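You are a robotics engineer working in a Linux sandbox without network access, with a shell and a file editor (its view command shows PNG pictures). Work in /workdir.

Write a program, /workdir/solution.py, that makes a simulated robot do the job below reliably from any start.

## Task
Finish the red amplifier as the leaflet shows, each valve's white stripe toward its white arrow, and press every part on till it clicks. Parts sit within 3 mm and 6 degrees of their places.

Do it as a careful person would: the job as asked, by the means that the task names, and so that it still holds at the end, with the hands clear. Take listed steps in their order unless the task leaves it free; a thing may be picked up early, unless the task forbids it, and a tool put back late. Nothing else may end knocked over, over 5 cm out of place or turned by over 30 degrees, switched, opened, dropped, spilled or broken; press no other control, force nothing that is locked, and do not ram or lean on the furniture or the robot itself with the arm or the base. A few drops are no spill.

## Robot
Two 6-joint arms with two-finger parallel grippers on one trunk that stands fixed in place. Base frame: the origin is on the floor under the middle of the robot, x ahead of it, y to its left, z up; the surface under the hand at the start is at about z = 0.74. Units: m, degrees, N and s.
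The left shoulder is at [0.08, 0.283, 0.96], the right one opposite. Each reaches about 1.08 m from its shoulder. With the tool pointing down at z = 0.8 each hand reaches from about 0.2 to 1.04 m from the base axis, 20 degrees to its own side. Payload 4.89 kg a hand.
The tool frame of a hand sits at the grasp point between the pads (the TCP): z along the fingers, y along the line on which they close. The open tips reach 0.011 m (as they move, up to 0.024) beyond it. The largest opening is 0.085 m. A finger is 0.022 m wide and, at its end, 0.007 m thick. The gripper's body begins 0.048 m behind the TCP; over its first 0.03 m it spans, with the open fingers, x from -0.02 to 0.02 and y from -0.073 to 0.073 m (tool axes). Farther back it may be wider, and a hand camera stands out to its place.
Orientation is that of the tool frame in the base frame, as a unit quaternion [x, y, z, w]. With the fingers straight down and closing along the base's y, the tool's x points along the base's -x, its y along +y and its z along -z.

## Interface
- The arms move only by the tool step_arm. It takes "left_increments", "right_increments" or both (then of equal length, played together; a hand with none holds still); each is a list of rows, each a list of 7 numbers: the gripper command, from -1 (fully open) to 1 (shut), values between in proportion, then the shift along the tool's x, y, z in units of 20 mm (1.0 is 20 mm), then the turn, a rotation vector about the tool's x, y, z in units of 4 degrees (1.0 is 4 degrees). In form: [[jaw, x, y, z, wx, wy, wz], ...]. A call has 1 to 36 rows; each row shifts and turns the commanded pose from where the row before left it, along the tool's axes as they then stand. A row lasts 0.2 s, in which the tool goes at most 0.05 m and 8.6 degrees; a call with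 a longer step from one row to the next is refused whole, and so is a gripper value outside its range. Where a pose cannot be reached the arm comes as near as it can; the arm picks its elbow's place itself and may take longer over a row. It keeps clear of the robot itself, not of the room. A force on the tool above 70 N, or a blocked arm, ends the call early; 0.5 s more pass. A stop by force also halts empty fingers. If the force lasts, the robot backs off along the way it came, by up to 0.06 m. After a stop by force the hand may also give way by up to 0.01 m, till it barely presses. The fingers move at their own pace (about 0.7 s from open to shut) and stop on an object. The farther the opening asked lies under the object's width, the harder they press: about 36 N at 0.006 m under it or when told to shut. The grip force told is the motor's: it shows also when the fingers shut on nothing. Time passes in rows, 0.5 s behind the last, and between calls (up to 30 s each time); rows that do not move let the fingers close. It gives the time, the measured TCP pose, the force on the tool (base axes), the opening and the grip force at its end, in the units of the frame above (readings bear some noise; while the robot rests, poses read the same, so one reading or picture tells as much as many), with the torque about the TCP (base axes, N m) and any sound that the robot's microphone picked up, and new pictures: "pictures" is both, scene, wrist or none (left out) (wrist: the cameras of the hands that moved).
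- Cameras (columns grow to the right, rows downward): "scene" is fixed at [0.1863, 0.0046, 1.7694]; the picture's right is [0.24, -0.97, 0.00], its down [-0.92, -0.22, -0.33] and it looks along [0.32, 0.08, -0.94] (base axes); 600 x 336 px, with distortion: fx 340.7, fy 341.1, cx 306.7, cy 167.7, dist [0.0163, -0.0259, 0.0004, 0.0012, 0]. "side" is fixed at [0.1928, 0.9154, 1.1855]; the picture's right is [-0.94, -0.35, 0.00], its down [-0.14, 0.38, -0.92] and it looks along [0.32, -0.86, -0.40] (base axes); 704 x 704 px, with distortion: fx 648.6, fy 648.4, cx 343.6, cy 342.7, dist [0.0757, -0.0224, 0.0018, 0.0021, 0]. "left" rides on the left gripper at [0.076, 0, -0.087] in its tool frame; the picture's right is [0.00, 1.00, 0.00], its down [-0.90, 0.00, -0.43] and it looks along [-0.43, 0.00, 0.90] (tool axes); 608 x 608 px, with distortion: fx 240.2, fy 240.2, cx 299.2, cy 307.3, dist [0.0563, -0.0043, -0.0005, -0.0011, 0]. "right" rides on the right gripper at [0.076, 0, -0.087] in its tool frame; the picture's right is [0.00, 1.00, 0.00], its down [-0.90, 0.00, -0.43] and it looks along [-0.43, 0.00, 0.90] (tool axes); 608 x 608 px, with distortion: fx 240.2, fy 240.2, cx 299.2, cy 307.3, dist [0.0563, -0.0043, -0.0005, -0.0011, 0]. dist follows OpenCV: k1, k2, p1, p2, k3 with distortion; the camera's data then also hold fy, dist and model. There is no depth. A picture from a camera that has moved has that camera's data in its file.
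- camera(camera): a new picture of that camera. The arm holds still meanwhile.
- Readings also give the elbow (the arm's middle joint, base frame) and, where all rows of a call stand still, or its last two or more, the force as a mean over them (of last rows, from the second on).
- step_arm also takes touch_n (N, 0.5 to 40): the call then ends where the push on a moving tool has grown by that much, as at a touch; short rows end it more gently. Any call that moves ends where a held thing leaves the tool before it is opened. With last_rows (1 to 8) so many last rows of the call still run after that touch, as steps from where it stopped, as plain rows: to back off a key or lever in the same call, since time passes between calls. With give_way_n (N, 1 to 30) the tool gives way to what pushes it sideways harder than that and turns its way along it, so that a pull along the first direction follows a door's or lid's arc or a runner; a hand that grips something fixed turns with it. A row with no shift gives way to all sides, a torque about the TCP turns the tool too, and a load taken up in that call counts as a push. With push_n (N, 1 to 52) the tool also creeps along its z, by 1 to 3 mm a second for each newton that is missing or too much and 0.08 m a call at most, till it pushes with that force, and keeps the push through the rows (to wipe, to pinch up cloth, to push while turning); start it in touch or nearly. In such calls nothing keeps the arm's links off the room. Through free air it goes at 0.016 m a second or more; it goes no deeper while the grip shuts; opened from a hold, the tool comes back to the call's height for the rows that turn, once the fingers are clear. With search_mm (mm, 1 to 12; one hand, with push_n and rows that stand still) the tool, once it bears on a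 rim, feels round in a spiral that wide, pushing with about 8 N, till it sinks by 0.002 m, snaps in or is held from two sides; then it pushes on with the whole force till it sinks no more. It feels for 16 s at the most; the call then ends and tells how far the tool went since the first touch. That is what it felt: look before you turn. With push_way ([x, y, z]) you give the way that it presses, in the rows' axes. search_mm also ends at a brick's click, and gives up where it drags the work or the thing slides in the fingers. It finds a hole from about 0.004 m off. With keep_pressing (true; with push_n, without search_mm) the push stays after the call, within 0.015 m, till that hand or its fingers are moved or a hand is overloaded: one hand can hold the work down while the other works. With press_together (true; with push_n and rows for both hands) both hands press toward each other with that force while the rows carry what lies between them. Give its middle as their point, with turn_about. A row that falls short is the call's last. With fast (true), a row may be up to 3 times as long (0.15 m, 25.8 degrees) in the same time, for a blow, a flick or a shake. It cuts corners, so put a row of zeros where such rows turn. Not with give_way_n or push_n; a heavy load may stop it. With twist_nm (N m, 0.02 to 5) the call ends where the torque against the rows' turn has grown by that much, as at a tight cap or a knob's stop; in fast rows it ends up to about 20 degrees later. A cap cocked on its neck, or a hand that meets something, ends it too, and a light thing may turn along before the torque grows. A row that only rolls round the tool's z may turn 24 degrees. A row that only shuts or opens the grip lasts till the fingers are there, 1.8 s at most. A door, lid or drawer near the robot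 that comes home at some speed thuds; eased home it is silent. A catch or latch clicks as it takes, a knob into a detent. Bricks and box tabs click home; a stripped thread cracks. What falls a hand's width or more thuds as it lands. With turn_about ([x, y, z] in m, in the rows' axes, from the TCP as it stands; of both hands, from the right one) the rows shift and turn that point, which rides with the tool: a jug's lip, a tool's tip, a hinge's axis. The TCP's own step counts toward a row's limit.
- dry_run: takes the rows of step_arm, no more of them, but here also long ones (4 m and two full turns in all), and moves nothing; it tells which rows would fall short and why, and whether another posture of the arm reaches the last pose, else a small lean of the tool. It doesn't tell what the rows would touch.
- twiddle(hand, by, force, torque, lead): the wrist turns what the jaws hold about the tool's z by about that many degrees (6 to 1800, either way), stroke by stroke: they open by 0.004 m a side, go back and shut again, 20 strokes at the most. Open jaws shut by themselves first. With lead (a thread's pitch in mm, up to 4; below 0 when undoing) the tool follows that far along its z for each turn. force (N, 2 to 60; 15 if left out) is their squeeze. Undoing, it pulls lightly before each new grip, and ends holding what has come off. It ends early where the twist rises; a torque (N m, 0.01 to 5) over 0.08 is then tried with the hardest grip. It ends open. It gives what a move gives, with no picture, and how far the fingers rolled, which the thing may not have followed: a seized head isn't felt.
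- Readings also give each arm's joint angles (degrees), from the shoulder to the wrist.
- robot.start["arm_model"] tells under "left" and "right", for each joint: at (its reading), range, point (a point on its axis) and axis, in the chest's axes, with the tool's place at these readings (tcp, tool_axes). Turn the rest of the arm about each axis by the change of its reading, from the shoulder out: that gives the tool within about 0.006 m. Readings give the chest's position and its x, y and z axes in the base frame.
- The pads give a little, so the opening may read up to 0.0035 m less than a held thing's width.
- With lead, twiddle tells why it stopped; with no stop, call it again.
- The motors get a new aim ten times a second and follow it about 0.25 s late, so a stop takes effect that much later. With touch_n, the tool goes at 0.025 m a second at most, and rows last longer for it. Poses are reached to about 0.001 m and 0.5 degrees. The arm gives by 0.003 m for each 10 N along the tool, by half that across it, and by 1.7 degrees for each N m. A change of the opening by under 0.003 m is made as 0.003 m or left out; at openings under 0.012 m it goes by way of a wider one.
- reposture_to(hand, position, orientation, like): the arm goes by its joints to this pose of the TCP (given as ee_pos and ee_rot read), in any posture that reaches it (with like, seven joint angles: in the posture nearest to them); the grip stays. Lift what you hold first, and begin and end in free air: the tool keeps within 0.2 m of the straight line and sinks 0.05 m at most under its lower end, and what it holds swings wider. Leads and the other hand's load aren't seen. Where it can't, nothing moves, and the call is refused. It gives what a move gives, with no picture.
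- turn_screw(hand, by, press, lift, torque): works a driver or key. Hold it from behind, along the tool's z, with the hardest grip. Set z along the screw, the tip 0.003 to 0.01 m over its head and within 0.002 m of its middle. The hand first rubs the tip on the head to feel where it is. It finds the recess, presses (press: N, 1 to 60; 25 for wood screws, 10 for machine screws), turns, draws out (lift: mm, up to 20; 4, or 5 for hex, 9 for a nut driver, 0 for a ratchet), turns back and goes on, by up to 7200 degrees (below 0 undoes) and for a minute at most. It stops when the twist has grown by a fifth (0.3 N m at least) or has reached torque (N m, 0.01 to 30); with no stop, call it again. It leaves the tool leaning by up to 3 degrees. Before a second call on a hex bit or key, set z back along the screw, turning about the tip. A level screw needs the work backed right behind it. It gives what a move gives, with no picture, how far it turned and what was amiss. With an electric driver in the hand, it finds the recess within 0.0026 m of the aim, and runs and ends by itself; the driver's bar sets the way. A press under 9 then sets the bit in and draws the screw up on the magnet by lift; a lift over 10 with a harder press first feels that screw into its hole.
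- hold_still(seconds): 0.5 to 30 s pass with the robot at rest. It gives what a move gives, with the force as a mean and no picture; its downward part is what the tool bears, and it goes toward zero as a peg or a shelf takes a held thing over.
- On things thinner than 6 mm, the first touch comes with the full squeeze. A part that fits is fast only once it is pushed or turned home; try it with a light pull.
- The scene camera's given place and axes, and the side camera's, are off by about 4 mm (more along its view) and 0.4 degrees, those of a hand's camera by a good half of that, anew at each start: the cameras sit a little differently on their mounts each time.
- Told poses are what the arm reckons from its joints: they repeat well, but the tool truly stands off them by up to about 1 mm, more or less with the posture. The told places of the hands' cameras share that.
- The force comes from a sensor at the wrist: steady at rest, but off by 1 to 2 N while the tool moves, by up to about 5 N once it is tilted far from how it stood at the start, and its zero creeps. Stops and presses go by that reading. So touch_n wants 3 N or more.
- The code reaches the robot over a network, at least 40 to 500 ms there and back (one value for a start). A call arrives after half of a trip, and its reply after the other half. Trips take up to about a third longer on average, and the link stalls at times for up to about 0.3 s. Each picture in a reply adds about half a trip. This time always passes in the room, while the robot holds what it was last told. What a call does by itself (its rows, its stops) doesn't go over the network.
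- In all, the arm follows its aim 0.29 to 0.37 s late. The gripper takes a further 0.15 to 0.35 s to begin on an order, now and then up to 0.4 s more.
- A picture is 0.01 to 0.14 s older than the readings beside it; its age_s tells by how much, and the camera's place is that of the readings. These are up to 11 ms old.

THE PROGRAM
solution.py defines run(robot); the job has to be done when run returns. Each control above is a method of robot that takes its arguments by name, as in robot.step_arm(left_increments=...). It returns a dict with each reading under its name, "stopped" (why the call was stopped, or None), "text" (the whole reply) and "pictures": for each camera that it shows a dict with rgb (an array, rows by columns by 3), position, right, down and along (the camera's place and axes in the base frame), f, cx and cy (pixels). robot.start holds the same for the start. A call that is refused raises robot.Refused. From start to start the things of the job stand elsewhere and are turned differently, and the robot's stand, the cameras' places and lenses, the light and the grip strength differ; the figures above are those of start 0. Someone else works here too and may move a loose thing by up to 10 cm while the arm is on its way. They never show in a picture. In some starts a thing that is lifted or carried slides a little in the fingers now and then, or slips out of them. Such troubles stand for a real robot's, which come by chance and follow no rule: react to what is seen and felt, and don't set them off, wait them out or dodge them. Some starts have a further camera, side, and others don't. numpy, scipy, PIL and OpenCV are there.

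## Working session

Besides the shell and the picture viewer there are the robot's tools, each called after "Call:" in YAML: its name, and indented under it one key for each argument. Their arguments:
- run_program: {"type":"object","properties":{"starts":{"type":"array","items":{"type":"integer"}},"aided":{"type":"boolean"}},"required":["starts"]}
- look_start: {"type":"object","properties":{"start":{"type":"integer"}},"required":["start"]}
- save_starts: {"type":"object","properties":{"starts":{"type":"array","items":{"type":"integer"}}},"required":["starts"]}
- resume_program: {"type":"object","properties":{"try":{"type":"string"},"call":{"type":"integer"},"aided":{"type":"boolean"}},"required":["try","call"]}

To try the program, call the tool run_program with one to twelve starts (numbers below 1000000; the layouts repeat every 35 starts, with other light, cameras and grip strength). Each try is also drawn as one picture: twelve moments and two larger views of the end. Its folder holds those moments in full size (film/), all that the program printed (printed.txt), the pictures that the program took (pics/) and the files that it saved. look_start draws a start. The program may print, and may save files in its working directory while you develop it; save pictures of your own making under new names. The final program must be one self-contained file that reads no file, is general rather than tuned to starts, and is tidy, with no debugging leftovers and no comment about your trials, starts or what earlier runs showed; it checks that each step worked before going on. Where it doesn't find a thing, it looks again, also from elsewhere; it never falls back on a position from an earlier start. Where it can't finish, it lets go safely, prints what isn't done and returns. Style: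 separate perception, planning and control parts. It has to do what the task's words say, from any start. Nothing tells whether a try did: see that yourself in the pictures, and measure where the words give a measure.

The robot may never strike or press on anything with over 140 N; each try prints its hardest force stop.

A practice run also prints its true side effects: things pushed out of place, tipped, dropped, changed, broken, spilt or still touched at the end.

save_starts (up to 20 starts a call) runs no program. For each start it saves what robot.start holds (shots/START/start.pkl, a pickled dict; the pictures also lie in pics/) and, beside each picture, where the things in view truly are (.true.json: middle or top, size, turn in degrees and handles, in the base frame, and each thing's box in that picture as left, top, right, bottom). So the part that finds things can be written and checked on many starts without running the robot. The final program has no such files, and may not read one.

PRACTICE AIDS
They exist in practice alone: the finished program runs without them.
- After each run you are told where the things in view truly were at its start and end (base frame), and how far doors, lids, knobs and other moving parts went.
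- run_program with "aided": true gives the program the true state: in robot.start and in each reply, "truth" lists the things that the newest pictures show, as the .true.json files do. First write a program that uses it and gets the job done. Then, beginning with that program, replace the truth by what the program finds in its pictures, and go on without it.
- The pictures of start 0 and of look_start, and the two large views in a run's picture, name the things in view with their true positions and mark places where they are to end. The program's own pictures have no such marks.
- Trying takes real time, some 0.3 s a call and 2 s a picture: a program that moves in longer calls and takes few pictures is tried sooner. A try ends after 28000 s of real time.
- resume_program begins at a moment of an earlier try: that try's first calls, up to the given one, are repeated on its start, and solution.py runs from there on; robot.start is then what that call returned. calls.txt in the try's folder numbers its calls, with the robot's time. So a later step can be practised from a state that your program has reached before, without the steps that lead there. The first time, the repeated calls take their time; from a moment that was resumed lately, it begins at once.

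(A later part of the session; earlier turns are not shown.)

Call:
run_program:
  starts: [119,120,121,122,123,124,125,126,127,128,129]
  aided: true

```text
start 119: the program ran to its end; ended at 116 s after 73 calls; force stops 0; side effects: none; picture: runs/016_start119/film.png
truly, at the start (base frame, m): headphone amplifier middle [0.578, -0.023, 0.784], turned 18.0 degrees; short valve middle [0.587, 0.287, 0.75], turned 2.0 degrees; tall valve middle [0.505, 0.24, 0.782], turned 74.0 degrees; tall valve middle [0.487, 0.116, 0.75], turned 162.0 degrees; short valve shield middle [0.478, 0.175, 0.77], turned 80.0 degrees; tall valve shield middle [0.326, 0.282, 0.756], turned 124.0 degrees; tall valve shield middle [0.666, 0.223, 0.756], turned 44.0 degrees; volume knob middle [0.452, -0.201, 0.759], turned 111.0 degrees; tone knob middle [0.515, -0.244, 0.759], turned 72.0 degrees; jack adapter middle [0.564, -0.266, 0.779], turned -94.0 degrees; recorder case middle [0.585, 0.56, 0.749], turned -90.0 degrees; knob board middle [0.494, -0.261, 0.761], turned -94.0 degrees; recorder foot joint middle [0.43, 0.48, 0.762], turned -90.0 degrees; amplifier leaflet middle [0.828, -0.064, 0.873], turned -93.0 degrees; recorder head joint middle [0.43, 0.597, 0.763], turned -90.0 degrees; valve board middle [0.505, 0.205, 0.747], turned -90.0 degrees
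truly, at the end (base frame, m): headphone amplifier middle [0.578, -0.023, 0.784], turned 18.0 degrees; short valve middle [0.587, 0.287, 0.75], turned 2.0 degrees; tall valve middle [0.505, 0.24, 0.782], turned 74.0 degrees; tall valve middle [0.487, 0.116, 0.75], turned 162.0 degrees; short valve shield middle [0.478, 0.175, 0.77], turned 80.0 degrees; tall valve shield middle [0.326, 0.282, 0.756], turned 124.0 degrees; tall valve shield middle [0.666, 0.223, 0.756], turned 44.0 degrees; volume knob middle [0.452, -0.201, 0.759], turned 111.0 degrees; tone knob middle [0.515, -0.244, 0.759], turned 72.0 degrees; jack adapter middle [0.564, -0.266, 0.779], turned -94.0 degrees; knob board middle [0.494, -0.261, 0.761], turned -94.0 degrees; recorder foot joint middle [0.43, 0.48, 0.762], turned -90.0 degrees; recorder middle joint middle [0.367, 0.555, 0.76], turned -90.0 degrees; recorder head joint middle [0.43, 0.597, 0.763], turned -90.0 degrees; recorder rest middle [0.4, 0.555, 0.746], turned -90.0 degrees; amplifier leaflet middle [0.828, -0.064, 0.873], turned -93.0 degrees

start 120: the program ran to its end; ended at 84 s after 73 calls; force stops 0; side effects: none; picture: runs/016_start120/film.png
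truly, at the start (base frame, m): headphone amplifier middle [0.632, -0.04, 0.784], turned -104.0 degrees; short valve middle [0.49, 0.12, 0.75], turned 175.0 degrees; tall valve middle [0.428, 0.193, 0.75], turned 176.0 degrees; tall valve middle [0.683, 0.246, 0.75], turned -103.0 degrees; short valve shield middle [0.544, 0.14, 0.77], turned 79.0 degrees; tall valve shield middle [0.549, 0.2, 0.77], turned -63.0 degrees; tall valve shield middle [0.57, 0.307, 0.756], turned 119.0 degrees; volume knob middle [0.541, -0.2, 0.759], turned -11.0 degrees; tone knob middle [0.458, -0.328, 0.749], turned 54.0 degrees; jack adapter middle [0.625, -0.255, 0.779], turned -90.0 degrees; knob board middle [0.555, -0.255, 0.761], turned -90.0 degrees; valve board middle [0.555, 0.205, 0.747], turned -90.0 degrees; recorder foot joint middle [0.48, 0.48, 0.762], turned -90.0 degrees; amplifier leaflet middle [0.879, -0.112, 0.873], turned -85.0 degrees; recorder middle joint middle [0.417, 0.555, 0.76], turned -90.0 degrees; recorder rest middle [0.45, 0.555, 0.746], turned -90.0 degrees
truly, at the end (base frame, m): headphone amplifier middle [0.632, -0.04, 0.784], turned -104.0 degrees; short valve middle [0.49, 0.12, 0.75], turned 175.0 degrees; tall valve middle [0.428, 0.193, 0.75], turned 176.0 degrees; tall valve middle [0.683, 0.246, 0.75], turned -103.0 degrees; short valve shield middle [0.544, 0.14, 0.77], turned 79.0 degrees; tall valve shield middle [0.549, 0.2, 0.77], turned -63.0 degrees; tall valve shield middle [0.57, 0.307, 0.756], turned 119.0 degrees; volume knob middle [0.541, -0.2, 0.759], turned -11.0 degrees; tone knob middle [0.458, -0.328, 0.749], turned 54.0 degrees; jack adapter middle [0.625, -0.255, 0.779], turned -90.0 degrees; knob board middle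 [0.555, -0.255, 0.761], turned -90.0 degrees; recorder foot joint middle [0.48, 0.48, 0.762], turned -90.0 degrees; recorder middle joint middle [0.417, 0.555, 0.76], turned -90.0 degrees; recorder head joint middle [0.48, 0.597, 0.763], turned -90.0 degrees; recorder rest middle [0.45, 0.555, 0.746], turned -90.0 degrees; recorder case middle [0.635, 0.56, 0.749], turned -90.0 degrees

start 121: the program ran to its end; ended at 102 s after 73 calls; force stops 0; side effects: none; picture: runs/016_start121/film.png
truly, at the start (base frame, m): headphone amplifier middle [0.451, 0.009, 0.784], turned 178.0 degrees; short valve middle [0.444, 0.165, 0.75], turned -90.0 degrees; tall valve middle [0.557, 0.158, 0.75], turned -106.0 degrees; tall valve middle [0.575, 0.29, 0.782], turned -90.0 degrees; short valve shield middle [0.443, 0.373, 0.756], turned 69.0 degrees; tall valve shield middle [0.571, 0.248, 0.77], turned -92.0 degrees; tall valve shield middle [0.631, 0.17, 0.756], turned -23.0 degrees; volume knob middle [0.599, -0.147, 0.759], turned 111.0 degrees; tone knob middle [0.479, -0.274, 0.754], turned -76.0 degrees; jack adapter middle [0.574, -0.203, 0.779], turned -90.0 degrees; valve board middle [0.505, 0.255, 0.747], turned -90.0 degrees; knob board middle [0.504, -0.204, 0.761], turned -90.0 degrees; recorder foot joint middle [0.43, 0.53, 0.762], turned -90.0 degrees; recorder case middle [0.585, 0.61, 0.749], turned -90.0 degrees; amplifier leaflet middle [0.813, 0.125, 0.873], turned -99.0 degrees; recorder head joint middle [0.43, 0.647, 0.763], turned -90.0 degrees
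truly, at the end (base frame, m): headphone amplifier middle [0.451, 0.009, 0.784], turned 178.0 degrees; short valve middle [0.444, 0.165, 0.75], turned -90.0 degrees; tall valve middle [0.557, 0.158, 0.75], turned -106.0 degrees; tall valve middle [0.575, 0.29, 0.782], turned -90.0 degrees; short valve shield middle [0.443, 0.373, 0.756], turned 69.0 degrees; tall valve shield middle [0.571, 0.248, 0.77], turned -92.0 degrees; tall valve shield middle [0.631, 0.17, 0.756], turned -23.0 degrees; volume knob middle [0.599, -0.147, 0.759], turned 111.0 degrees; tone knob middle [0.479, -0.274, 0.754], turned -76.0 degrees; jack adapter middle [0.574, -0.203, 0.779], turned -90.0 degrees; knob board middle [0.504, -0.204, 0.761], turned -90.0 degrees; recorder foot joint middle [0.43, 0.53, 0.762], turned -90.0 degrees; recorder middle joint middle [0.367, 0.605, 0.76], turned -90.0 degrees; recorder head joint middle [0.43, 0.647, 0.763], turned -90.0 degrees; recorder rest middle [0.4, 0.605, 0.746], turned -90.0 degrees; recorder case middle [0.585, 0.61, 0.749], turned -90.0 degrees

start 122: the program ran to its end; ended at 88 s after 73 calls; force stops 0; side effects: none; picture: runs/016_start122/film.png
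truly, at the start (base frame, m): headphone amplifier middle [0.495, -0.083, 0.784], turned -129.0 degrees; short valve middle [0.62, 0.224, 0.75], turned 0.0 degrees; tall valve middle [0.475, 0.183, 0.782], turned -92.0 degrees; tall valve middle [0.667, 0.108, 0.75], turned -108.0 degrees; short valve shield middle [0.554, 0.144, 0.77], turned 5.0 degrees; tall valve shield middle [0.391, 0.098, 0.756], turned -172.0 degrees; tall valve shield middle [0.464, 0.343, 0.756], turned 98.0 degrees; volume knob middle [0.39, -0.362, 0.756], turned -48.0 degrees; tone knob middle [0.525, -0.302, 0.759], turned -131.0 degrees; jack adapter middle [0.564, -0.299, 0.779], turned -86.0 degrees; valve board middle [0.543, 0.145, 0.747], turned -92.0 degrees; knob board middle [0.494, -0.303, 0.761], turned -86.0 degrees; recorder foot joint middle [0.43, 0.43, 0.762], turned -90.0 degrees; recorder case middle [0.585, 0.51, 0.749], turned -90.0 degrees
truly, at the end (base frame, m): headphone amplifier middle [0.495, -0.083, 0.784], turned -129.0 degrees; short valve middle [0.62, 0.224, 0.75], turned 0.0 degrees; tall valve middle [0.475, 0.183, 0.782], turned -92.0 degrees; tall valve middle [0.667, 0.108, 0.75], turned -108.0 degrees; short valve shield middle [0.554, 0.144, 0.77], turned 5.0 degrees; tall valve shield middle [0.391, 0.098, 0.756], turned -172.0 degrees; tall valve shield middle [0.464, 0.343, 0.756], turned 98.0 degrees; volume knob middle [0.39, -0.362, 0.756], turned -48.0 degrees; tone knob middle [0.525, -0.302, 0.759], turned -131.0 degrees; jack adapter middle [0.564, -0.299, 0.779], turned -86.0 degrees; knob board middle [0.494, -0.303, 0.761], turned -86.0 degrees; recorder foot joint middle [0.43, 0.43, 0.762], turned -90.0 degrees; recorder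 head joint middle [0.43, 0.547, 0.763], turned -90.0 degrees; recorder middle joint middle [0.367, 0.505, 0.76], turned -90.0 degrees; recorder rest middle [0.4, 0.505, 0.746], turned -90.0 degrees; recorder case middle [0.585, 0.51, 0.749], turned -90.0 degrees

start 123: the program ran to its end; ended at 90 s after 73 calls; force stops 0; side effects: none; picture: runs/016_start123/film.png
truly, at the start (base frame, m): headphone amplifier middle [0.38, -0.066, 0.784], turned -174.0 degrees; short valve middle [0.344, 0.074, 0.75], turned 177.0 degrees; tall valve middle [0.435, 0.07, 0.75], turned -177.0 degrees; tall valve middle [0.515, 0.239, 0.75], turned 78.0 degrees; short valve shield middle [0.424, 0.183, 0.77], turned -174.0 degrees; tall valve shield middle [0.377, 0.242, 0.765], turned 49.0 degrees; tall valve shield middle [0.509, 0.187, 0.77], turned 174.0 degrees; volume knob middle [0.511, -0.34, 0.755], turned 146.0 degrees; tone knob middle [0.382, -0.331, 0.754], turned -118.0 degrees; jack adapter middle [0.523, -0.269, 0.779], turned -94.0 degrees; amplifier leaflet middle [0.747, -0.213, 0.873], turned -105.0 degrees; knob board middle [0.453, -0.264, 0.761], turned -94.0 degrees; valve board middle [0.455, 0.155, 0.747], turned -90.0 degrees; recorder foot joint middle [0.38, 0.43, 0.762], turned -90.0 degrees
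truly, at the end (base frame, m): headphone amplifier middle [0.438, -0.094, 0.784], turned -169.0 degrees; short valve middle [0.344, 0.074, 0.75], turned 177.0 degrees; tall valve middle [0.435, 0.07, 0.75], turned -177.0 degrees; tall valve middle [0.515, 0.239, 0.75], turned 78.0 degrees; short valve shield middle [0.424, 0.183, 0.77], turned -174.0 degrees; tall valve shield middle [0.377, 0.242, 0.765], turned 49.0 degrees; tall valve shield middle [0.509, 0.187, 0.77], turned 174.0 degrees; volume knob middle [0.512, -0.34, 0.755], turned 143.0 degrees; tone knob middle [0.382, -0.333, 0.754], turned -122.0 degrees; jack adapter middle [0.524, -0.27, 0.779], turned -93.0 degrees; knob board middle [0.454, -0.267, 0.761], turned -93.0 degrees; recorder foot joint middle [0.38, 0.43, 0.762], turned -90.0 degrees; recorder head joint middle [0.38, 0.547, 0.763], turned -90.0 degrees; recorder middle joint middle [0.317, 0.505, 0.76], turned -90.0 degrees; recorder rest middle [0.35, 0.505, 0.746], turned -90.0 degrees; amplifier leaflet middle [0.747, -0.213, 0.873], turned -105.0 degrees

start 124: the program ran to its end; ended at 92 s after 73 calls; force stops 0; side effects: none; picture: runs/016_start124/film.png
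truly, at the start (base frame, m): headphone amplifier middle [0.443, 0.006, 0.784], turned -49.0 degrees; short valve middle [0.552, 0.156, 0.75], turned -69.0 degrees; tall valve middle [0.614, 0.165, 0.75], turned -68.0 degrees; tall valve middle [0.632, 0.31, 0.75], turned 80.0 degrees; short valve shield middle [0.448, 0.213, 0.77], turned 174.0 degrees; tall valve shield middle [0.478, 0.348, 0.764], turned 158.0 degrees; tall valve shield middle [0.388, 0.251, 0.766], turned 135.0 degrees; volume knob middle [0.539, -0.279, 0.754], turned -80.0 degrees; tone knob middle [0.62, -0.279, 0.752], turned 48.0 degrees; jack adapter middle [0.575, -0.205, 0.779], turned -90.0 degrees; knob board middle [0.505, -0.205, 0.761], turned -90.0 degrees; valve board middle [0.505, 0.255, 0.747], turned -90.0 degrees; amplifier leaflet middle [0.809, 0.039, 0.873], turned -80.0 degrees; recorder case middle [0.585, 0.61, 0.749], turned -90.0 degrees; recorder foot joint middle [0.43, 0.53, 0.762], turned -90.0 degrees
truly, at the end (base frame, m): headphone amplifier middle [0.443, 0.006, 0.784], turned -49.0 degrees; short valve middle [0.552, 0.156, 0.75], turned -69.0 degrees; tall valve middle [0.614, 0.165, 0.75], turned -68.0 degrees; tall valve middle [0.632, 0.31, 0.75], turned 80.0 degrees; short valve shield middle [0.448, 0.213, 0.77], turned 174.0 degrees; tall valve shield middle [0.478, 0.348, 0.764], turned 158.0 degrees; tall valve shield middle [0.388, 0.251, 0.766], turned 135.0 degrees; volume knob middle [0.539, -0.279, 0.754], turned -80.0 degrees; tone knob middle [0.62, -0.279, 0.752], turned 48.0 degrees; jack adapter middle [0.575, -0.205, 0.779], turned -90.0 degrees; knob board middle [0.505, -0.205, 0.761], turned -90.0 degrees; recorder foot joint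 middle [0.43, 0.53, 0.762], turned -90.0 degrees; recorder middle joint middle [0.367, 0.605, 0.76], turned -90.0 degrees; recorder head joint middle [0.43, 0.647, 0.763], turned -90.0 degrees; recorder rest middle [0.4, 0.605, 0.746], turned -90.0 degrees; recorder case middle [0.585, 0.61, 0.749], turned -90.0 degrees

start 125: the program ran to its end; ended at 86 s after 73 calls; force stops 0; side effects: none; picture: runs/016_start125/film.png
truly, at the start (base frame, m): headphone amplifier middle [0.497, 0.07, 0.784], turned -104.0 degrees; short valve middle [0.507, 0.344, 0.771], turned -98.0 degrees; tall valve middle [0.628, 0.275, 0.75], turned -31.0 degrees; tall valve middle [0.366, 0.365, 0.75], turned 158.0 degrees; short valve shield middle [0.609, 0.386, 0.763], turned 126.0 degrees; tall valve shield middle [0.407, 0.257, 0.77], turned 87.0 degrees; tall valve shield middle [0.498, 0.309, 0.77], turned 33.0 degrees; volume knob middle [0.391, -0.145, 0.755], turned 95.0 degrees; tone knob middle [0.382, -0.094, 0.752], turned 99.0 degrees; jack adapter middle [0.569, -0.17, 0.779], turned -98.0 degrees; knob board middle [0.5, -0.16, 0.761], turned -98.0 degrees; recorder foot joint middle [0.43, 0.58, 0.762], turned -90.0 degrees; amplifier leaflet middle [0.835, 0.036, 0.873], turned -98.0 degrees; recorder head joint middle [0.43, 0.697, 0.763], turned -90.0 degrees; recorder middle joint middle [0.367, 0.655, 0.76], turned -90.0 degrees; valve board middle [0.502, 0.309, 0.747], turned -98.0 degrees
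truly, at the end (base frame, m): headphone amplifier middle [0.497, 0.07, 0.784], turned -104.0 degrees; short valve middle [0.507, 0.344, 0.771], turned -98.0 degrees; tall valve middle [0.628, 0.275, 0.75], turned -31.0 degrees; tall valve middle [0.366, 0.365, 0.75], turned 158.0 degrees; short valve shield middle [0.609, 0.386, 0.763], turned 126.0 degrees; tall valve shield middle [0.407, 0.257, 0.77], turned 87.0 degrees; tall valve shield middle [0.498, 0.309, 0.77], turned 33.0 degrees; volume knob middle [0.391, -0.145, 0.755], turned 95.0 degrees; tone knob middle [0.382, -0.094, 0.752], turned 99.0 degrees; jack adapter middle [0.569, -0.17, 0.779], turned -98.0 degrees; knob board middle [0.5, -0.16, 0.761], turned -98.0 degrees; recorder foot joint middle [0.43, 0.58, 0.762], turned -90.0 degrees; recorder middle joint middle [0.367, 0.655, 0.76], turned -90.0 degrees; recorder rest middle [0.4, 0.655, 0.746], turned -90.0 degrees; recorder head joint middle [0.43, 0.697, 0.763], turned -90.0 degrees; valve board middle [0.502, 0.309, 0.747], turned -98.0 degrees

start 126: the program ran to its end; ended at 93 s after 73 calls; force stops 0; side effects: none; picture: runs/016_start126/film.png
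truly, at the start (base frame, m): headphone amplifier middle [0.499, -0.031, 0.784], turned 8.0 degrees; short valve middle [0.499, 0.292, 0.75], turned -18.0 degrees; tall valve middle [0.377, 0.192, 0.75], turned 73.0 degrees; tall valve middle [0.617, 0.121, 0.75], turned 0.0 degrees; short valve shield middle [0.579, 0.301, 0.763], turned 29.0 degrees; tall valve shield middle [0.414, 0.142, 0.77], turned 139.0 degrees; tall valve shield middle [0.5, 0.217, 0.77], turned -101.0 degrees; volume knob middle [0.425, -0.216, 0.759], turned 30.0 degrees; tone knob middle [0.545, -0.18, 0.752], turned -30.0 degrees; jack adapter middle [0.523, -0.261, 0.779], turned -103.0 degrees; knob board middle [0.454, -0.245, 0.761], turned -103.0 degrees; valve board middle [0.505, 0.205, 0.747], turned -90.0 degrees; recorder foot joint middle [0.43, 0.48, 0.762], turned -90.0 degrees; recorder case middle [0.585, 0.56, 0.749], turned -90.0 degrees; recorder head joint middle [0.43, 0.597, 0.763], turned -90.0 degrees; recorder rest middle [0.4, 0.555, 0.746], turned -90.0 degrees
truly, at the end (base frame, m): headphone amplifier middle [0.499, -0.031, 0.784], turned 8.0 degrees; short valve middle [0.499, 0.292, 0.75], turned -18.0 degrees; tall valve middle [0.377, 0.192, 0.75], turned 73.0 degrees; tall valve middle [0.617, 0.121, 0.75], turned 0.0 degrees; short valve shield middle [0.579, 0.301, 0.763], turned 29.0 degrees; tall valve shield middle [0.414, 0.142, 0.77], turned 139.0 degrees; tall valve shield middle [0.5, 0.217, 0.77], turned -101.0 degrees; volume knob middle [0.425, -0.216, 0.759], turned 30.0 degrees; tone knob middle [0.545, -0.18, 0.752], turned -30.0 degrees; jack adapter middle [0.523, -0.261, 0.779], turned -103.0 degrees; knob board middle [0.454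, -0.245, 0.761], turned -103.0 degrees; recorder foot joint middle [0.43, 0.48, 0.762], turned -90.0 degrees; recorder middle joint middle [0.367, 0.555, 0.76], turned -90.0 degrees; recorder head joint middle [0.43, 0.597, 0.763], turned -90.0 degrees; recorder rest middle [0.4, 0.555, 0.746], turned -90.0 degrees; recorder case middle [0.585, 0.56, 0.749], turned -90.0 degrees

start 127: the program ran to its end; ended at 118 s after 73 calls; force stops 0; side effects: none; picture: runs/016_start127/film.png
truly, at the start (base frame, m): headphone amplifier middle [0.37, -0.142, 0.784], turned -178.0 degrees; short valve middle [0.416, 0.017, 0.75], turned 149.0 degrees; tall valve middle [0.385, 0.14, 0.782], turned -90.0 degrees; tall valve middle [0.48, 0.194, 0.75], turned 81.0 degrees; short valve shield middle [0.368, 0.223, 0.756], turned 92.0 degrees; tall valve shield middle [0.462, 0.054, 0.77], turned 107.0 degrees; tall valve shield middle [0.513, -0.096, 0.756], turned -112.0 degrees; volume knob middle [0.551, -0.415, 0.759], turned 95.0 degrees; tone knob middle [0.406, -0.35, 0.759], turned -151.0 degrees; jack adapter middle [0.567, -0.362, 0.779], turned -91.0 degrees; knob board middle [0.497, -0.361, 0.761], turned -91.0 degrees; amplifier leaflet middle [0.77, -0.213, 0.873], turned -106.0 degrees; valve board middle [0.455, 0.105, 0.747], turned -90.0 degrees; recorder case middle [0.535, 0.46, 0.749], turned -90.0 degrees; recorder foot joint middle [0.379, 0.38, 0.762], turned -90.0 degrees
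truly, at the end (base frame, m): headphone amplifier middle [0.37, -0.142, 0.784], turned -178.0 degrees; short valve middle [0.416, 0.017, 0.75], turned 149.0 degrees; tall valve middle [0.385, 0.14, 0.782], turned -90.0 degrees; tall valve middle [0.48, 0.194, 0.75], turned 81.0 degrees; short valve shield middle [0.368, 0.223, 0.756], turned 92.0 degrees; tall valve shield middle [0.462, 0.054, 0.77], turned 107.0 degrees; tall valve shield middle [0.513, -0.096, 0.756], turned -112.0 degrees; volume knob middle [0.551, -0.415, 0.759], turned 95.0 degrees; tone knob middle [0.406, -0.35, 0.759], turned -151.0 degrees; jack adapter middle [0.567, -0.362, 0.779], turned -91.0 degrees; knob board middle [0.497, -0.361, 0.761], turned -91.0 degrees; recorder head joint middle [0.379, 0.497, 0.763], turned -90.0 degrees; recorder foot joint middle [0.379, 0.38, 0.762], turned -90.0 degrees; recorder middle joint middle [0.317, 0.455, 0.76], turned -90.0 degrees; recorder rest middle [0.35, 0.455, 0.746], turned -90.0 degrees; recorder case middle [0.535, 0.46, 0.749], turned -90.0 degrees

start 128: the program ran to its end; ended at 123 s after 75 calls; force stops 0; side effects: none; picture: runs/016_start128/film.png
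truly, at the start (base frame, m): headphone amplifier middle [0.473, -0.121, 0.784], turned 141.0 degrees; short valve middle [0.327, 0.071, 0.75], turned 165.0 degrees; tall valve middle [0.376, 0.189, 0.75], turned 97.0 degrees; tall valve middle [0.431, 0.187, 0.775], turned 170.0 degrees; short valve shield middle [0.403, 0.049, 0.77], turned -6.0 degrees; tall valve shield middle [0.68, 0.124, 0.756], turned -7.0 degrees; tall valve shield middle [0.439, 0.074, 0.77], turned -166.0 degrees; volume knob middle [0.454, -0.414, 0.759], turned 180.0 degrees; tone knob middle [0.453, -0.291, 0.754], turned -16.0 degrees; jack adapter middle [0.528, -0.361, 0.779], turned -90.0 degrees; knob board middle [0.458, -0.362, 0.761], turned -90.0 degrees; amplifier leaflet middle [0.78, -0.123, 0.873], turned -80.0 degrees; valve board middle [0.455, 0.105, 0.747], turned -90.0 degrees; recorder case middle [0.535, 0.46, 0.749], turned -90.0 degrees; recorder foot joint middle [0.379, 0.38, 0.762], turned -90.0 degrees
truly, at the end (base frame, m): headphone amplifier middle [0.473, -0.121, 0.784], turned 141.0 degrees; short valve middle [0.327, 0.071, 0.75], turned 165.0 degrees; tall valve middle [0.376, 0.189, 0.75], turned 97.0 degrees; tall valve middle [0.431, 0.187, 0.775], turned 170.0 degrees; short valve shield middle [0.403, 0.049, 0.77], turned -6.0 degrees; tall valve shield middle [0.68, 0.124, 0.756], turned -7.0 degrees; tall valve shield middle [0.439, 0.074, 0.77], turned -166.0 degrees; volume knob middle [0.454, -0.414, 0.759], turned 180.0 degrees; tone knob middle [0.453, -0.291, 0.754], turned -16.0 degrees; jack adapter middle [0.528, -0.361, 0.779], turned -90.0 degrees; knob board middle [0.458, -0.362, 0.761], turned -90.0 degrees; recorder head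 joint middle [0.379, 0.497, 0.763], turned -90.0 degrees; recorder foot joint middle [0.379, 0.38, 0.762], turned -90.0 degrees; recorder middle joint middle [0.317, 0.455, 0.76], turned -90.0 degrees; amplifier leaflet middle [0.78, -0.123, 0.873], turned -80.0 degrees; recorder rest middle [0.35, 0.455, 0.746], turned -90.0 degrees

start 129: the program ran to its end; ended at 107 s after 73 calls; force stops 0; side effects: none; picture: runs/016_start129/film.png
truly, at the start (base frame, m): headphone amplifier middle [0.499, -0.053, 0.784], turned 158.0 degrees; short valve middle [0.547, 0.294, 0.75], turned 56.0 degrees; tall valve middle [0.341, 0.107, 0.75], turned -110.0 degrees; tall valve middle [0.415, 0.299, 0.75], turned 81.0 degrees; short valve shield middle [0.512, 0.251, 0.77], turned 16.0 degrees; tall valve shield middle [0.426, 0.162, 0.77], turned -55.0 degrees; tall valve shield middle [0.361, 0.254, 0.77], turned 96.0 degrees; volume knob middle [0.406, -0.218, 0.759], turned -74.0 degrees; tone knob middle [0.457, -0.222, 0.759], turned 28.0 degrees; jack adapter middle [0.531, -0.255, 0.779], turned -90.0 degrees; knob board middle [0.461, -0.254, 0.761], turned -90.0 degrees; amplifier leaflet middle [0.779, -0.017, 0.873], turned -94.0 degrees; valve board middle [0.455, 0.205, 0.747], turned -90.0 degrees; recorder foot joint middle [0.38, 0.48, 0.762], turned -90.0 degrees; recorder case middle [0.535, 0.56, 0.749], turned -90.0 degrees
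truly, at the end (base frame, m): headphone amplifier middle [0.499, -0.053, 0.784], turned 158.0 degrees; short valve middle [0.547, 0.294, 0.75], turned 56.0 degrees; tall valve middle [0.341, 0.107, 0.75], turned -110.0 degrees; tall valve middle [0.415, 0.299, 0.75], turned 81.0 degrees; short valve shield middle [0.512, 0.251, 0.77], turned 16.0 degrees; tall valve shield middle [0.426, 0.162, 0.77], turned -55.0 degrees; tall valve shield middle [0.361, 0.254, 0.77], turned 96.0 degrees; volume knob middle [0.406, -0.218, 0.759], turned -74.0 degrees; tone knob middle [0.457, -0.222, 0.759], turned 28.0 degrees; jack adapter middle [0.531, -0.255, 0.779], turned -90.0 degrees; knob board middle [0.461, -0.254, 0.761], turned -90.0 degrees; recorder foot joint middle [0.38, 0.48, 0.762], turned -90.0 degrees; recorder head joint middle [0.38, 0.597, 0.763], turned -90.0 degrees; recorder middle joint middle [0.317, 0.555, 0.76], turned -90.0 degrees; recorder rest middle [0.35, 0.555, 0.746], turned -90.0 degrees; recorder case middle [0.535, 0.56, 0.749], turned -90.0 degrees
```

Call:
run_program:
  starts: [130,131,132,133,134,135,136,137,138,139]
  aided: true

```text
start 130: the program ran to its end; ended at 103 s after 75 calls; force stops 0; side effects: none; picture: runs/017_start130/film.png
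truly, at the start (base frame, m): headphone amplifier middle [0.453, -0.137, 0.784], turned -150.0 degrees; short valve middle [0.519, -0.001, 0.751], turned -129.0 degrees; tall valve middle [0.638, 0.126, 0.75], turned -3.0 degrees; tall valve middle [0.388, 0.188, 0.75], turned -114.0 degrees; short valve shield middle [0.672, 0.016, 0.756], turned 175.0 degrees; tall valve shield middle [0.551, 0.127, 0.77], turned -150.0 degrees; tall valve shield middle [0.444, 0.097, 0.77], turned 12.0 degrees; volume knob middle [0.511, -0.382, 0.759], turned 27.0 degrees; tone knob middle [0.603, -0.41, 0.759], turned 26.0 degrees; jack adapter middle [0.6, -0.363, 0.779], turned -61.0 degrees; knob board middle [0.539, -0.398, 0.761], turned -61.0 degrees; amplifier leaflet middle [0.823, -0.14, 0.873], turned -80.0 degrees; valve board middle [0.505, 0.105, 0.747], turned -90.0 degrees; recorder foot joint middle [0.429, 0.38, 0.762], turned -90.0 degrees
truly, at the end (base frame, m): headphone amplifier middle [0.453, -0.137, 0.784], turned -150.0 degrees; short valve middle [0.519, -0.001, 0.751], turned -129.0 degrees; tall valve middle [0.638, 0.126, 0.75], turned -3.0 degrees; tall valve middle [0.388, 0.188, 0.75], turned -114.0 degrees; short valve shield middle [0.672, 0.016, 0.756], turned 175.0 degrees; tall valve shield middle [0.551, 0.127, 0.77], turned -150.0 degrees; tall valve shield middle [0.444, 0.097, 0.77], turned 12.0 degrees; volume knob middle [0.511, -0.382, 0.759], turned 27.0 degrees; tone knob middle [0.603, -0.41, 0.759], turned 26.0 degrees; jack adapter middle [0.6, -0.363, 0.779], turned -61.0 degrees; knob board middle [0.539, -0.398, 0.761], turned -61.0 degrees; recorder head joint middle [0.43, 0.497, 0.763], turned -90.0 degrees; recorder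 middle joint middle [0.367, 0.455, 0.76], turned -90.0 degrees; recorder foot joint middle [0.429, 0.38, 0.762], turned -90.0 degrees; recorder rest middle [0.4, 0.455, 0.746], turned -90.0 degrees; recorder case middle [0.585, 0.46, 0.749], turned -90.0 degrees

start 131: the program ran to its end; ended at 96 s after 73 calls; force stops 0; side effects: none; picture: runs/017_start131/film.png
truly, at the start (base frame, m): headphone amplifier middle [0.465, -0.011, 0.784], turned -98.0 degrees; short valve middle [0.53, 0.159, 0.75], turned -106.0 degrees; tall valve middle [0.379, 0.287, 0.75], turned -177.0 degrees; tall valve middle [0.462, 0.24, 0.782], turned -89.0 degrees; short valve shield middle [0.255, 0.398, 0.756], turned 114.0 degrees; tall valve shield middle [0.271, 0.139, 0.765], turned -136.0 degrees; tall valve shield middle [0.443, 0.291, 0.765], turned 143.0 degrees; volume knob middle [0.465, -0.18, 0.754], turned 163.0 degrees; tone knob middle [0.408, -0.166, 0.752], turned 1.0 degrees; jack adapter middle [0.475, -0.255, 0.779], turned -90.0 degrees; amplifier leaflet middle [0.732, -0.055, 0.873], turned -98.0 degrees; recorder case middle [0.485, 0.56, 0.749], turned -90.0 degrees; knob board middle [0.405, -0.255, 0.761], turned -90.0 degrees; recorder foot joint middle [0.33, 0.48, 0.762], turned -90.0 degrees; recorder head joint middle [0.33, 0.597, 0.763], turned -90.0 degrees
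truly, at the end (base frame, m): headphone amplifier middle [0.403, -0.03, 0.784], turned -92.0 degrees; short valve middle [0.53, 0.159, 0.75], turned -106.0 degrees; tall valve middle [0.379, 0.287, 0.75], turned -177.0 degrees; tall valve middle [0.462, 0.24, 0.782], turned -89.0 degrees; short valve shield middle [0.255, 0.398, 0.756], turned 114.0 degrees; tall valve shield middle [0.271, 0.139, 0.765], turned -136.0 degrees; tall valve shield middle [0.443, 0.291, 0.765], turned 143.0 degrees; volume knob middle [0.465, -0.18, 0.754], turned 163.0 degrees; tone knob middle [0.408, -0.166, 0.752], turned 1.0 degrees; jack adapter middle [0.475, -0.255, 0.779], turned -90.0 degrees; knob board middle [0.405, -0.255, 0.761], turned -90.0 degrees; amplifier leaflet middle [0.732, -0.055, 0.873], turned -98.0 degrees; valve board middle [0.393, 0.204, 0.747], turned -89.0 degrees; recorder foot joint middle [0.33, 0.48, 0.762], turned -90.0 degrees; recorder case middle [0.485, 0.56, 0.749], turned -90.0 degrees; recorder middle joint middle [0.267, 0.555, 0.76], turned -90.0 degrees

start 132: the program ran to its end; ended at 111 s after 73 calls; force stops 0; side effects: none; picture: runs/017_start132/film.png
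truly, at the start (base frame, m): headphone amplifier middle [0.439, 0.034, 0.784], turned -88.0 degrees; short valve middle [0.484, 0.342, 0.75], turned -26.0 degrees; tall valve middle [0.351, 0.191, 0.75], turned 89.0 degrees; tall valve middle [0.628, 0.296, 0.75], turned -95.0 degrees; short valve shield middle [0.505, 0.223, 0.779], turned -90.0 degrees; tall valve shield middle [0.346, 0.242, 0.756], turned 178.0 degrees; tall valve shield middle [0.586, 0.196, 0.77], turned 109.0 degrees; volume knob middle [0.538, -0.213, 0.759], turned 60.0 degrees; tone knob middle [0.418, -0.279, 0.759], turned -7.0 degrees; jack adapter middle [0.55, -0.264, 0.779], turned -108.0 degrees; amplifier leaflet middle [0.765, -0.108, 0.873], turned -97.0 degrees; knob board middle [0.483, -0.241, 0.761], turned -108.0 degrees; valve board middle [0.505, 0.255, 0.747], turned -90.0 degrees; recorder foot joint middle [0.43, 0.53, 0.762], turned -90.0 degrees; recorder case middle [0.585, 0.61, 0.749], turned -90.0 degrees; recorder middle joint middle [0.367, 0.605, 0.76], turned -90.0 degrees
truly, at the end (base frame, m): headphone amplifier middle [0.439, 0.034, 0.784], turned -88.0 degrees; short valve middle [0.484, 0.342, 0.75], turned -26.0 degrees; tall valve middle [0.351, 0.191, 0.75], turned 89.0 degrees; tall valve middle [0.628, 0.296, 0.75], turned -95.0 degrees; short valve shield middle [0.505, 0.223, 0.779], turned -90.0 degrees; tall valve shield middle [0.346, 0.242, 0.756], turned 178.0 degrees; tall valve shield middle [0.586, 0.196, 0.77], turned 109.0 degrees; volume knob middle [0.538, -0.213, 0.759], turned 60.0 degrees; tone knob middle [0.418, -0.279, 0.759], turned -7.0 degrees; jack adapter middle [0.55, -0.264, 0.779], turned -108.0 degrees; knob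 board middle [0.483, -0.241, 0.761], turned -108.0 degrees; recorder foot joint middle [0.43, 0.53, 0.762], turned -90.0 degrees; recorder middle joint middle [0.367, 0.605, 0.76], turned -90.0 degrees; recorder head joint middle [0.43, 0.647, 0.763], turned -90.0 degrees; recorder rest middle [0.4, 0.605, 0.746], turned -90.0 degrees; amplifier leaflet middle [0.765, -0.108, 0.873], turned -97.0 degrees

start 133: the program ran to its end; ended at 121 s after 73 calls; force stops 0; side effects: none; picture: runs/017_start133/film.png
truly, at the start (base frame, m): headphone amplifier middle [0.456, -0.053, 0.784], turned -173.0 degrees; short valve middle [0.405, 0.24, 0.771], turned -90.0 degrees; tall valve middle [0.503, 0.299, 0.75], turned 73.0 degrees; tall valve middle [0.475, 0.24, 0.782], turned -90.0 degrees; short valve shield middle [0.44, 0.099, 0.756], turned -68.0 degrees; tall valve shield middle [0.336, 0.193, 0.77], turned -7.0 degrees; tall valve shield middle [0.527, 0.141, 0.766], turned -23.0 degrees; volume knob middle [0.327, -0.308, 0.757], turned -142.0 degrees; tone knob middle [0.497, -0.276, 0.749], turned 119.0 degrees; jack adapter middle [0.453, -0.268, 0.779], turned -102.0 degrees; amplifier leaflet middle [0.722, 0.092, 0.873], turned -98.0 degrees; knob board middle [0.385, -0.254, 0.761], turned -102.0 degrees; recorder case middle [0.485, 0.56, 0.749], turned -90.0 degrees; valve board middle [0.405, 0.205, 0.747], turned -90.0 degrees
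truly, at the end (base frame, m): headphone amplifier middle [0.456, -0.053, 0.784], turned -173.0 degrees; short valve middle [0.405, 0.24, 0.771], turned -90.0 degrees; tall valve middle [0.503, 0.299, 0.75], turned 73.0 degrees; tall valve middle [0.475, 0.24, 0.782], turned -90.0 degrees; short valve shield middle [0.44, 0.099, 0.756], turned -68.0 degrees; tall valve shield middle [0.336, 0.193, 0.77], turned -7.0 degrees; tall valve shield middle [0.527, 0.141, 0.766], turned -23.0 degrees; volume knob middle [0.327, -0.308, 0.757], turned -142.0 degrees; tone knob middle [0.497, -0.276, 0.749], turned 119.0 degrees; jack adapter middle [0.453, -0.268, 0.779], turned -102.0 degrees; knob board middle [0.385, -0.254, 0.761], turned -102.0 degrees; recorder foot joint middle [0.33, 0.48, 0.762], turned -90.0 degrees; recorder head joint middle [0.33, 0.597, 0.763], turned -90.0 degrees; recorder case middle [0.485, 0.56, 0.749], turned -90.0 degrees; recorder middle joint middle [0.267, 0.555, 0.76], turned -90.0 degrees; recorder rest middle [0.3, 0.555, 0.746], turned -90.0 degrees

start 134: the program ran to its end; ended at 103 s after 73 calls; force stops 0; side effects: none; picture: runs/017_start134/film.png
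truly, at the start (base frame, m): headphone amplifier middle [0.478, -0.043, 0.784], turned -89.0 degrees; short valve middle [0.527, 0.112, 0.75], turned -117.0 degrees; tall valve middle [0.279, 0.271, 0.751], turned -72.0 degrees; tall valve middle [0.475, 0.19, 0.782], turned -90.0 degrees; short valve shield middle [0.525, 0.376, 0.756], turned 71.0 degrees; tall valve shield middle [0.391, 0.191, 0.77], turned -97.0 degrees; tall valve shield middle [0.342, 0.067, 0.765], turned -131.0 degrees; volume knob middle [0.392, -0.231, 0.756], turned -60.0 degrees; tone knob middle [0.298, -0.277, 0.749], turned -66.0 degrees; jack adapter middle [0.484, -0.285, 0.779], turned -81.0 degrees; amplifier leaflet middle [0.735, -0.128, 0.873], turned -82.0 degrees; knob board middle [0.415, -0.296, 0.761], turned -81.0 degrees; recorder case middle [0.485, 0.51, 0.749], turned -90.0 degrees; valve board middle [0.405, 0.155, 0.747], turned -90.0 degrees
truly, at the end (base frame, m): headphone amplifier middle [0.478, -0.043, 0.784], turned -89.0 degrees; short valve middle [0.527, 0.112, 0.75], turned -117.0 degrees; tall valve middle [0.279, 0.271, 0.751], turned -72.0 degrees; tall valve middle [0.475, 0.19, 0.782], turned -90.0 degrees; short valve shield middle [0.525, 0.376, 0.756], turned 71.0 degrees; tall valve shield middle [0.391, 0.191, 0.77], turned -97.0 degrees; tall valve shield middle [0.342, 0.067, 0.765], turned -131.0 degrees; volume knob middle [0.392, -0.231, 0.756], turned -60.0 degrees; tone knob middle [0.298, -0.277, 0.749], turned -66.0 degrees; jack adapter middle [0.484, -0.285, 0.779], turned -81.0 degrees; knob board middle [0.415, -0.296, 0.761], turned -81.0 degrees; recorder foot joint middle [0.33, 0.43, 0.762], turned -90.0 degrees;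 recorder head joint middle [0.33, 0.547, 0.763], turned -90.0 degrees; recorder case middle [0.485, 0.51, 0.749], turned -90.0 degrees; recorder middle joint middle [0.267, 0.505, 0.76], turned -90.0 degrees; recorder rest middle [0.3, 0.505, 0.746], turned -90.0 degrees

start 135: the program ran to its end; ended at 87 s after 73 calls; force stops 0; side effects: none; picture: runs/017_start135/film.png
truly, at the start (base frame, m): headphone amplifier middle [0.479, -0.025, 0.784], turned 5.0 degrees; short valve middle [0.627, 0.13, 0.75], turned -10.0 degrees; tall valve middle [0.443, 0.248, 0.782], turned -95.0 degrees; tall valve middle [0.515, 0.295, 0.75], turned 67.0 degrees; short valve shield middle [0.392, 0.269, 0.756], turned 179.0 degrees; tall valve shield middle [0.403, 0.184, 0.77], turned 132.0 degrees; tall valve shield middle [0.582, 0.248, 0.77], turned -180.0 degrees; volume knob middle [0.499, -0.228, 0.759], turned 39.0 degrees; tone knob middle [0.422, -0.168, 0.752], turned -1.0 degrees; jack adapter middle [0.548, -0.252, 0.779], turned -89.0 degrees; knob board middle [0.478, -0.254, 0.761], turned -89.0 degrees; amplifier leaflet middle [0.85, -0.029, 0.873], turned -98.0 degrees; valve board middle [0.509, 0.207, 0.747], turned -95.0 degrees; recorder foot joint middle [0.43, 0.48, 0.762], turned -90.0 degrees; recorder case middle [0.585, 0.56, 0.749], turned -90.0 degrees; recorder head joint middle [0.43, 0.597, 0.763], turned -90.0 degrees
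truly, at the end (base frame, m): headphone amplifier middle [0.479, -0.025, 0.784], turned 5.0 degrees; short valve middle [0.627, 0.13, 0.75], turned -10.0 degrees; tall valve middle [0.443, 0.248, 0.782], turned -95.0 degrees; tall valve middle [0.515, 0.295, 0.75], turned 67.0 degrees; short valve shield middle [0.392, 0.269, 0.756], turned 179.0 degrees; tall valve shield middle [0.403, 0.184, 0.77], turned 132.0 degrees; tall valve shield middle [0.582, 0.248, 0.77], turned -180.0 degrees; volume knob middle [0.499, -0.228, 0.759], turned 39.0 degrees; tone knob middle [0.422, -0.168, 0.752], turned -1.0 degrees; jack adapter middle [0.548, -0.252, 0.779], turned -89.0 degrees; knob board middle [0.478, -0.254, 0.761], turned -89.0 degrees; recorder foot joint middle [0.43, 0.48, 0.762], turned -90.0 degrees; recorder middle joint middle [0.367, 0.555, 0.76], turned -90.0 degrees; recorder head joint middle [0.43, 0.597, 0.763], turned -90.0 degrees; recorder rest middle [0.4, 0.555, 0.746], turned -90.0 degrees; recorder case middle [0.585, 0.56, 0.749], turned -90.0 degrees

start 136: the program ran to its end; ended at 94 s after 73 calls; force stops 0; side effects: none; picture: runs/017_start136/film.png
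truly, at the start (base frame, m): headphone amplifier middle [0.449, 0.035, 0.784], turned 168.0 degrees; short valve middle [0.37, 0.196, 0.751], turned -138.0 degrees; tall valve middle [0.379, 0.273, 0.75], turned -103.0 degrees; tall valve middle [0.497, 0.169, 0.75], turned 172.0 degrees; short valve shield middle [0.589, 0.306, 0.77], turned 107.0 degrees; tall valve shield middle [0.44, 0.271, 0.77], turned 135.0 degrees; tall valve shield middle [0.647, 0.208, 0.756], turned -42.0 degrees; volume knob middle [0.602, -0.161, 0.759], turned 64.0 degrees; tone knob middle [0.469, -0.123, 0.752], turned 174.0 degrees; jack adapter middle [0.575, -0.205, 0.779], turned -90.0 degrees; knob board middle [0.505, -0.205, 0.761], turned -90.0 degrees; amplifier leaflet middle [0.794, 0.096, 0.873], turned -91.0 degrees; valve board middle [0.505, 0.255, 0.747], turned -90.0 degrees; recorder foot joint middle [0.43, 0.53, 0.762], turned -90.0 degrees; recorder case middle [0.585, 0.61, 0.749], turned -90.0 degrees; recorder head joint middle [0.43, 0.647, 0.763], turned -90.0 degrees
truly, at the end (base frame, m): headphone amplifier middle [0.449, 0.035, 0.784], turned 168.0 degrees; short valve middle [0.37, 0.196, 0.751], turned -138.0 degrees; tall valve middle [0.379, 0.273, 0.75], turned -103.0 degrees; tall valve middle [0.497, 0.169, 0.75], turned 172.0 degrees; short valve shield middle [0.589, 0.306, 0.77], turned 107.0 degrees; tall valve shield middle [0.44, 0.271, 0.77], turned 135.0 degrees; tall valve shield middle [0.647, 0.208, 0.756], turned -42.0 degrees; volume knob middle [0.602, -0.161, 0.759], turned 64.0 degrees; tone knob middle [0.469, -0.123, 0.752], turned 174.0 degrees; jack adapter middle [0.575, -0.205, 0.779], turned -90.0 degrees; knob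 board middle [0.505, -0.205, 0.761], turned -90.0 degrees; recorder foot joint middle [0.43, 0.53, 0.762], turned -90.0 degrees; recorder middle joint middle [0.367, 0.605, 0.76], turned -90.0 degrees; recorder head joint middle [0.43, 0.647, 0.763], turned -90.0 degrees; recorder rest middle [0.4, 0.605, 0.746], turned -90.0 degrees; amplifier leaflet middle [0.794, 0.096, 0.873], turned -91.0 degrees

start 137: the program ran to its end; ended at 112 s after 73 calls; force stops 0; side effects: none; picture: runs/017_start137/film.png
truly, at the start (base frame, m): headphone amplifier middle [0.521, -0.034, 0.784], turned 176.0 degrees; short valve middle [0.577, 0.238, 0.75], turned 17.0 degrees; tall valve middle [0.579, 0.169, 0.75], turned -108.0 degrees; tall valve middle [0.373, 0.114, 0.75], turned -11.0 degrees; short valve shield middle [0.439, 0.078, 0.756], turned -92.0 degrees; tall valve shield middle [0.423, 0.299, 0.756], turned 98.0 degrees; tall valve shield middle [0.377, 0.196, 0.77], turned 69.0 degrees; volume knob middle [0.358, -0.302, 0.757], turned 133.0 degrees; tone knob middle [0.455, -0.319, 0.759], turned 34.0 degrees; jack adapter middle [0.537, -0.305, 0.779], turned -101.0 degrees; valve board middle [0.455, 0.205, 0.747], turned -90.0 degrees; amplifier leaflet middle [0.792, 0.001, 0.873], turned -99.0 degrees; knob board middle [0.468, -0.292, 0.761], turned -101.0 degrees; recorder foot joint middle [0.38, 0.48, 0.762], turned -90.0 degrees
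truly, at the end (base frame, m): headphone amplifier middle [0.521, -0.034, 0.784], turned 176.0 degrees; short valve middle [0.577, 0.238, 0.75], turned 17.0 degrees; tall valve middle [0.579, 0.169, 0.75], turned -108.0 degrees; tall valve middle [0.373, 0.114, 0.75], turned -11.0 degrees; short valve shield middle [0.439, 0.078, 0.756], turned -92.0 degrees; tall valve shield middle [0.423, 0.299, 0.756], turned 98.0 degrees; tall valve shield middle [0.377, 0.196, 0.77], turned 69.0 degrees; volume knob middle [0.358, -0.302, 0.757], turned 133.0 degrees; tone knob middle [0.455, -0.319, 0.759], turned 34.0 degrees; jack adapter middle [0.537, -0.305, 0.779], turned -101.0 degrees; knob board middle [0.468, -0.292, 0.761], turned -101.0 degrees; recorder foot joint middle [0.38, 0.48, 0.762], turned -90.0 degrees; recorder head joint middle [0.38, 0.597, 0.763], turned -90.0 degrees; recorder middle joint middle [0.317, 0.555, 0.76], turned -90.0 degrees; recorder rest middle [0.35, 0.555, 0.746], turned -90.0 degrees; recorder case middle [0.535, 0.56, 0.749], turned -90.0 degrees

start 138: the program ran to its end; ended at 90 s after 73 calls; force stops 0; side effects: none; picture: runs/017_start138/film.png
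truly, at the start (base frame, m): headphone amplifier middle [0.554, 0.075, 0.784], turned -17.0 degrees; short valve middle [0.378, 0.265, 0.75], turned 131.0 degrees; tall valve middle [0.375, 0.356, 0.75], turned -90.0 degrees; tall valve middle [0.387, 0.313, 0.775], turned -163.0 degrees; short valve shield middle [0.523, 0.372, 0.77], turned -119.0 degrees; tall valve shield middle [0.556, 0.211, 0.764], turned -168.0 degrees; tall valve shield middle [0.498, 0.212, 0.756], turned -97.0 degrees; volume knob middle [0.452, -0.076, 0.757], turned 149.0 degrees; tone knob middle [0.588, -0.176, 0.754], turned -123.0 degrees; jack adapter middle [0.54, -0.13, 0.779], turned -81.0 degrees; knob board middle [0.471, -0.14, 0.761], turned -81.0 degrees; recorder case middle [0.585, 0.66, 0.749], turned -90.0 degrees; recorder foot joint middle [0.43, 0.58, 0.762], turned -90.0 degrees; valve board middle [0.505, 0.305, 0.747], turned -90.0 degrees; recorder head joint middle [0.43, 0.697, 0.763], turned -90.0 degrees; recorder rest middle [0.4, 0.655, 0.746], turned -90.0 degrees
truly, at the end (base frame, m): headphone amplifier middle [0.554, 0.075, 0.784], turned -17.0 degrees; short valve middle [0.378, 0.265, 0.75], turned 131.0 degrees; tall valve middle [0.375, 0.356, 0.75], turned -90.0 degrees; tall valve middle [0.387, 0.313, 0.775], turned -163.0 degrees; short valve shield middle [0.523, 0.372, 0.77], turned -119.0 degrees; tall valve shield middle [0.556, 0.211, 0.764], turned -168.0 degrees; tall valve shield middle [0.498, 0.212, 0.756], turned -97.0 degrees; volume knob middle [0.452, -0.076, 0.757], turned 149.0 degrees; tone knob middle [0.588, -0.176, 0.754], turned -123.0 degrees; jack adapter middle [0.54, -0.13, 0.779], turned -81.0 degrees; knob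 board middle [0.471, -0.14, 0.761], turned -81.0 degrees; recorder foot joint middle [0.43, 0.58, 0.762], turned -90.0 degrees; recorder middle joint middle [0.367, 0.655, 0.76], turned -90.0 degrees; recorder rest middle [0.4, 0.655, 0.746], turned -90.0 degrees; recorder head joint middle [0.43, 0.697, 0.763], turned -90.0 degrees; valve board middle [0.505, 0.305, 0.747], turned -90.0 degrees

start 139: the program ran to its end; ended at 85 s after 73 calls; force stops 0; side effects: none; picture: runs/017_start139/film.png
truly, at the start (base frame, m): headphone amplifier middle [0.398, -0.07, 0.784], turned -86.0 degrees; short valve middle [0.515, 0.071, 0.75], turned -9.0 degrees; tall valve middle [0.415, 0.068, 0.75], turned -92.0 degrees; tall valve middle [0.288, 0.239, 0.75], turned 5.0 degrees; short valve shield middle [0.408, 0.168, 0.77], turned -82.0 degrees; tall valve shield middle [0.326, 0.152, 0.77], turned 116.0 degrees; tall valve shield middle [0.511, 0.345, 0.756], turned 90.0 degrees; volume knob middle [0.409, -0.347, 0.759], turned -166.0 degrees; tone knob middle [0.497, -0.233, 0.749], turned -72.0 degrees; jack adapter middle [0.45, -0.299, 0.779], turned -96.0 degrees; amplifier leaflet middle [0.712, -0.149, 0.873], turned -102.0 degrees; knob board middle [0.381, -0.291, 0.761], turned -96.0 degrees; recorder case middle [0.485, 0.51, 0.749], turned -90.0 degrees
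truly, at the end (base frame, m): headphone amplifier middle [0.398, -0.07, 0.784], turned -86.0 degrees; short valve middle [0.515, 0.071, 0.75], turned -9.0 degrees; tall valve middle [0.415, 0.068, 0.75], turned -92.0 degrees; tall valve middle [0.288, 0.239, 0.75], turned 5.0 degrees; short valve shield middle [0.408, 0.168, 0.77], turned -82.0 degrees; tall valve shield middle [0.326, 0.152, 0.77], turned 116.0 degrees; tall valve shield middle [0.511, 0.345, 0.756], turned 90.0 degrees; volume knob middle [0.409, -0.347, 0.759], turned -166.0 degrees; tone knob middle [0.497, -0.233, 0.749], turned -72.0 degrees; jack adapter middle [0.45, -0.299, 0.779], turned -96.0 degrees; amplifier leaflet middle [0.712, -0.149, 0.873], turned -102.0 degrees; knob board middle [0.381, -0.291, 0.761], turned -96.0 degrees; recorder foot joint middle [0.33, 0.43, 0.762], turned -90.0 degrees; recorder head joint middle [0.33, 0.547, 0.763], turned -90.0 degrees; recorder case middle [0.485, 0.51, 0.749], turned -90.0 degrees; recorder middle joint middle [0.267, 0.505, 0.76], turned -90.0 degrees
```

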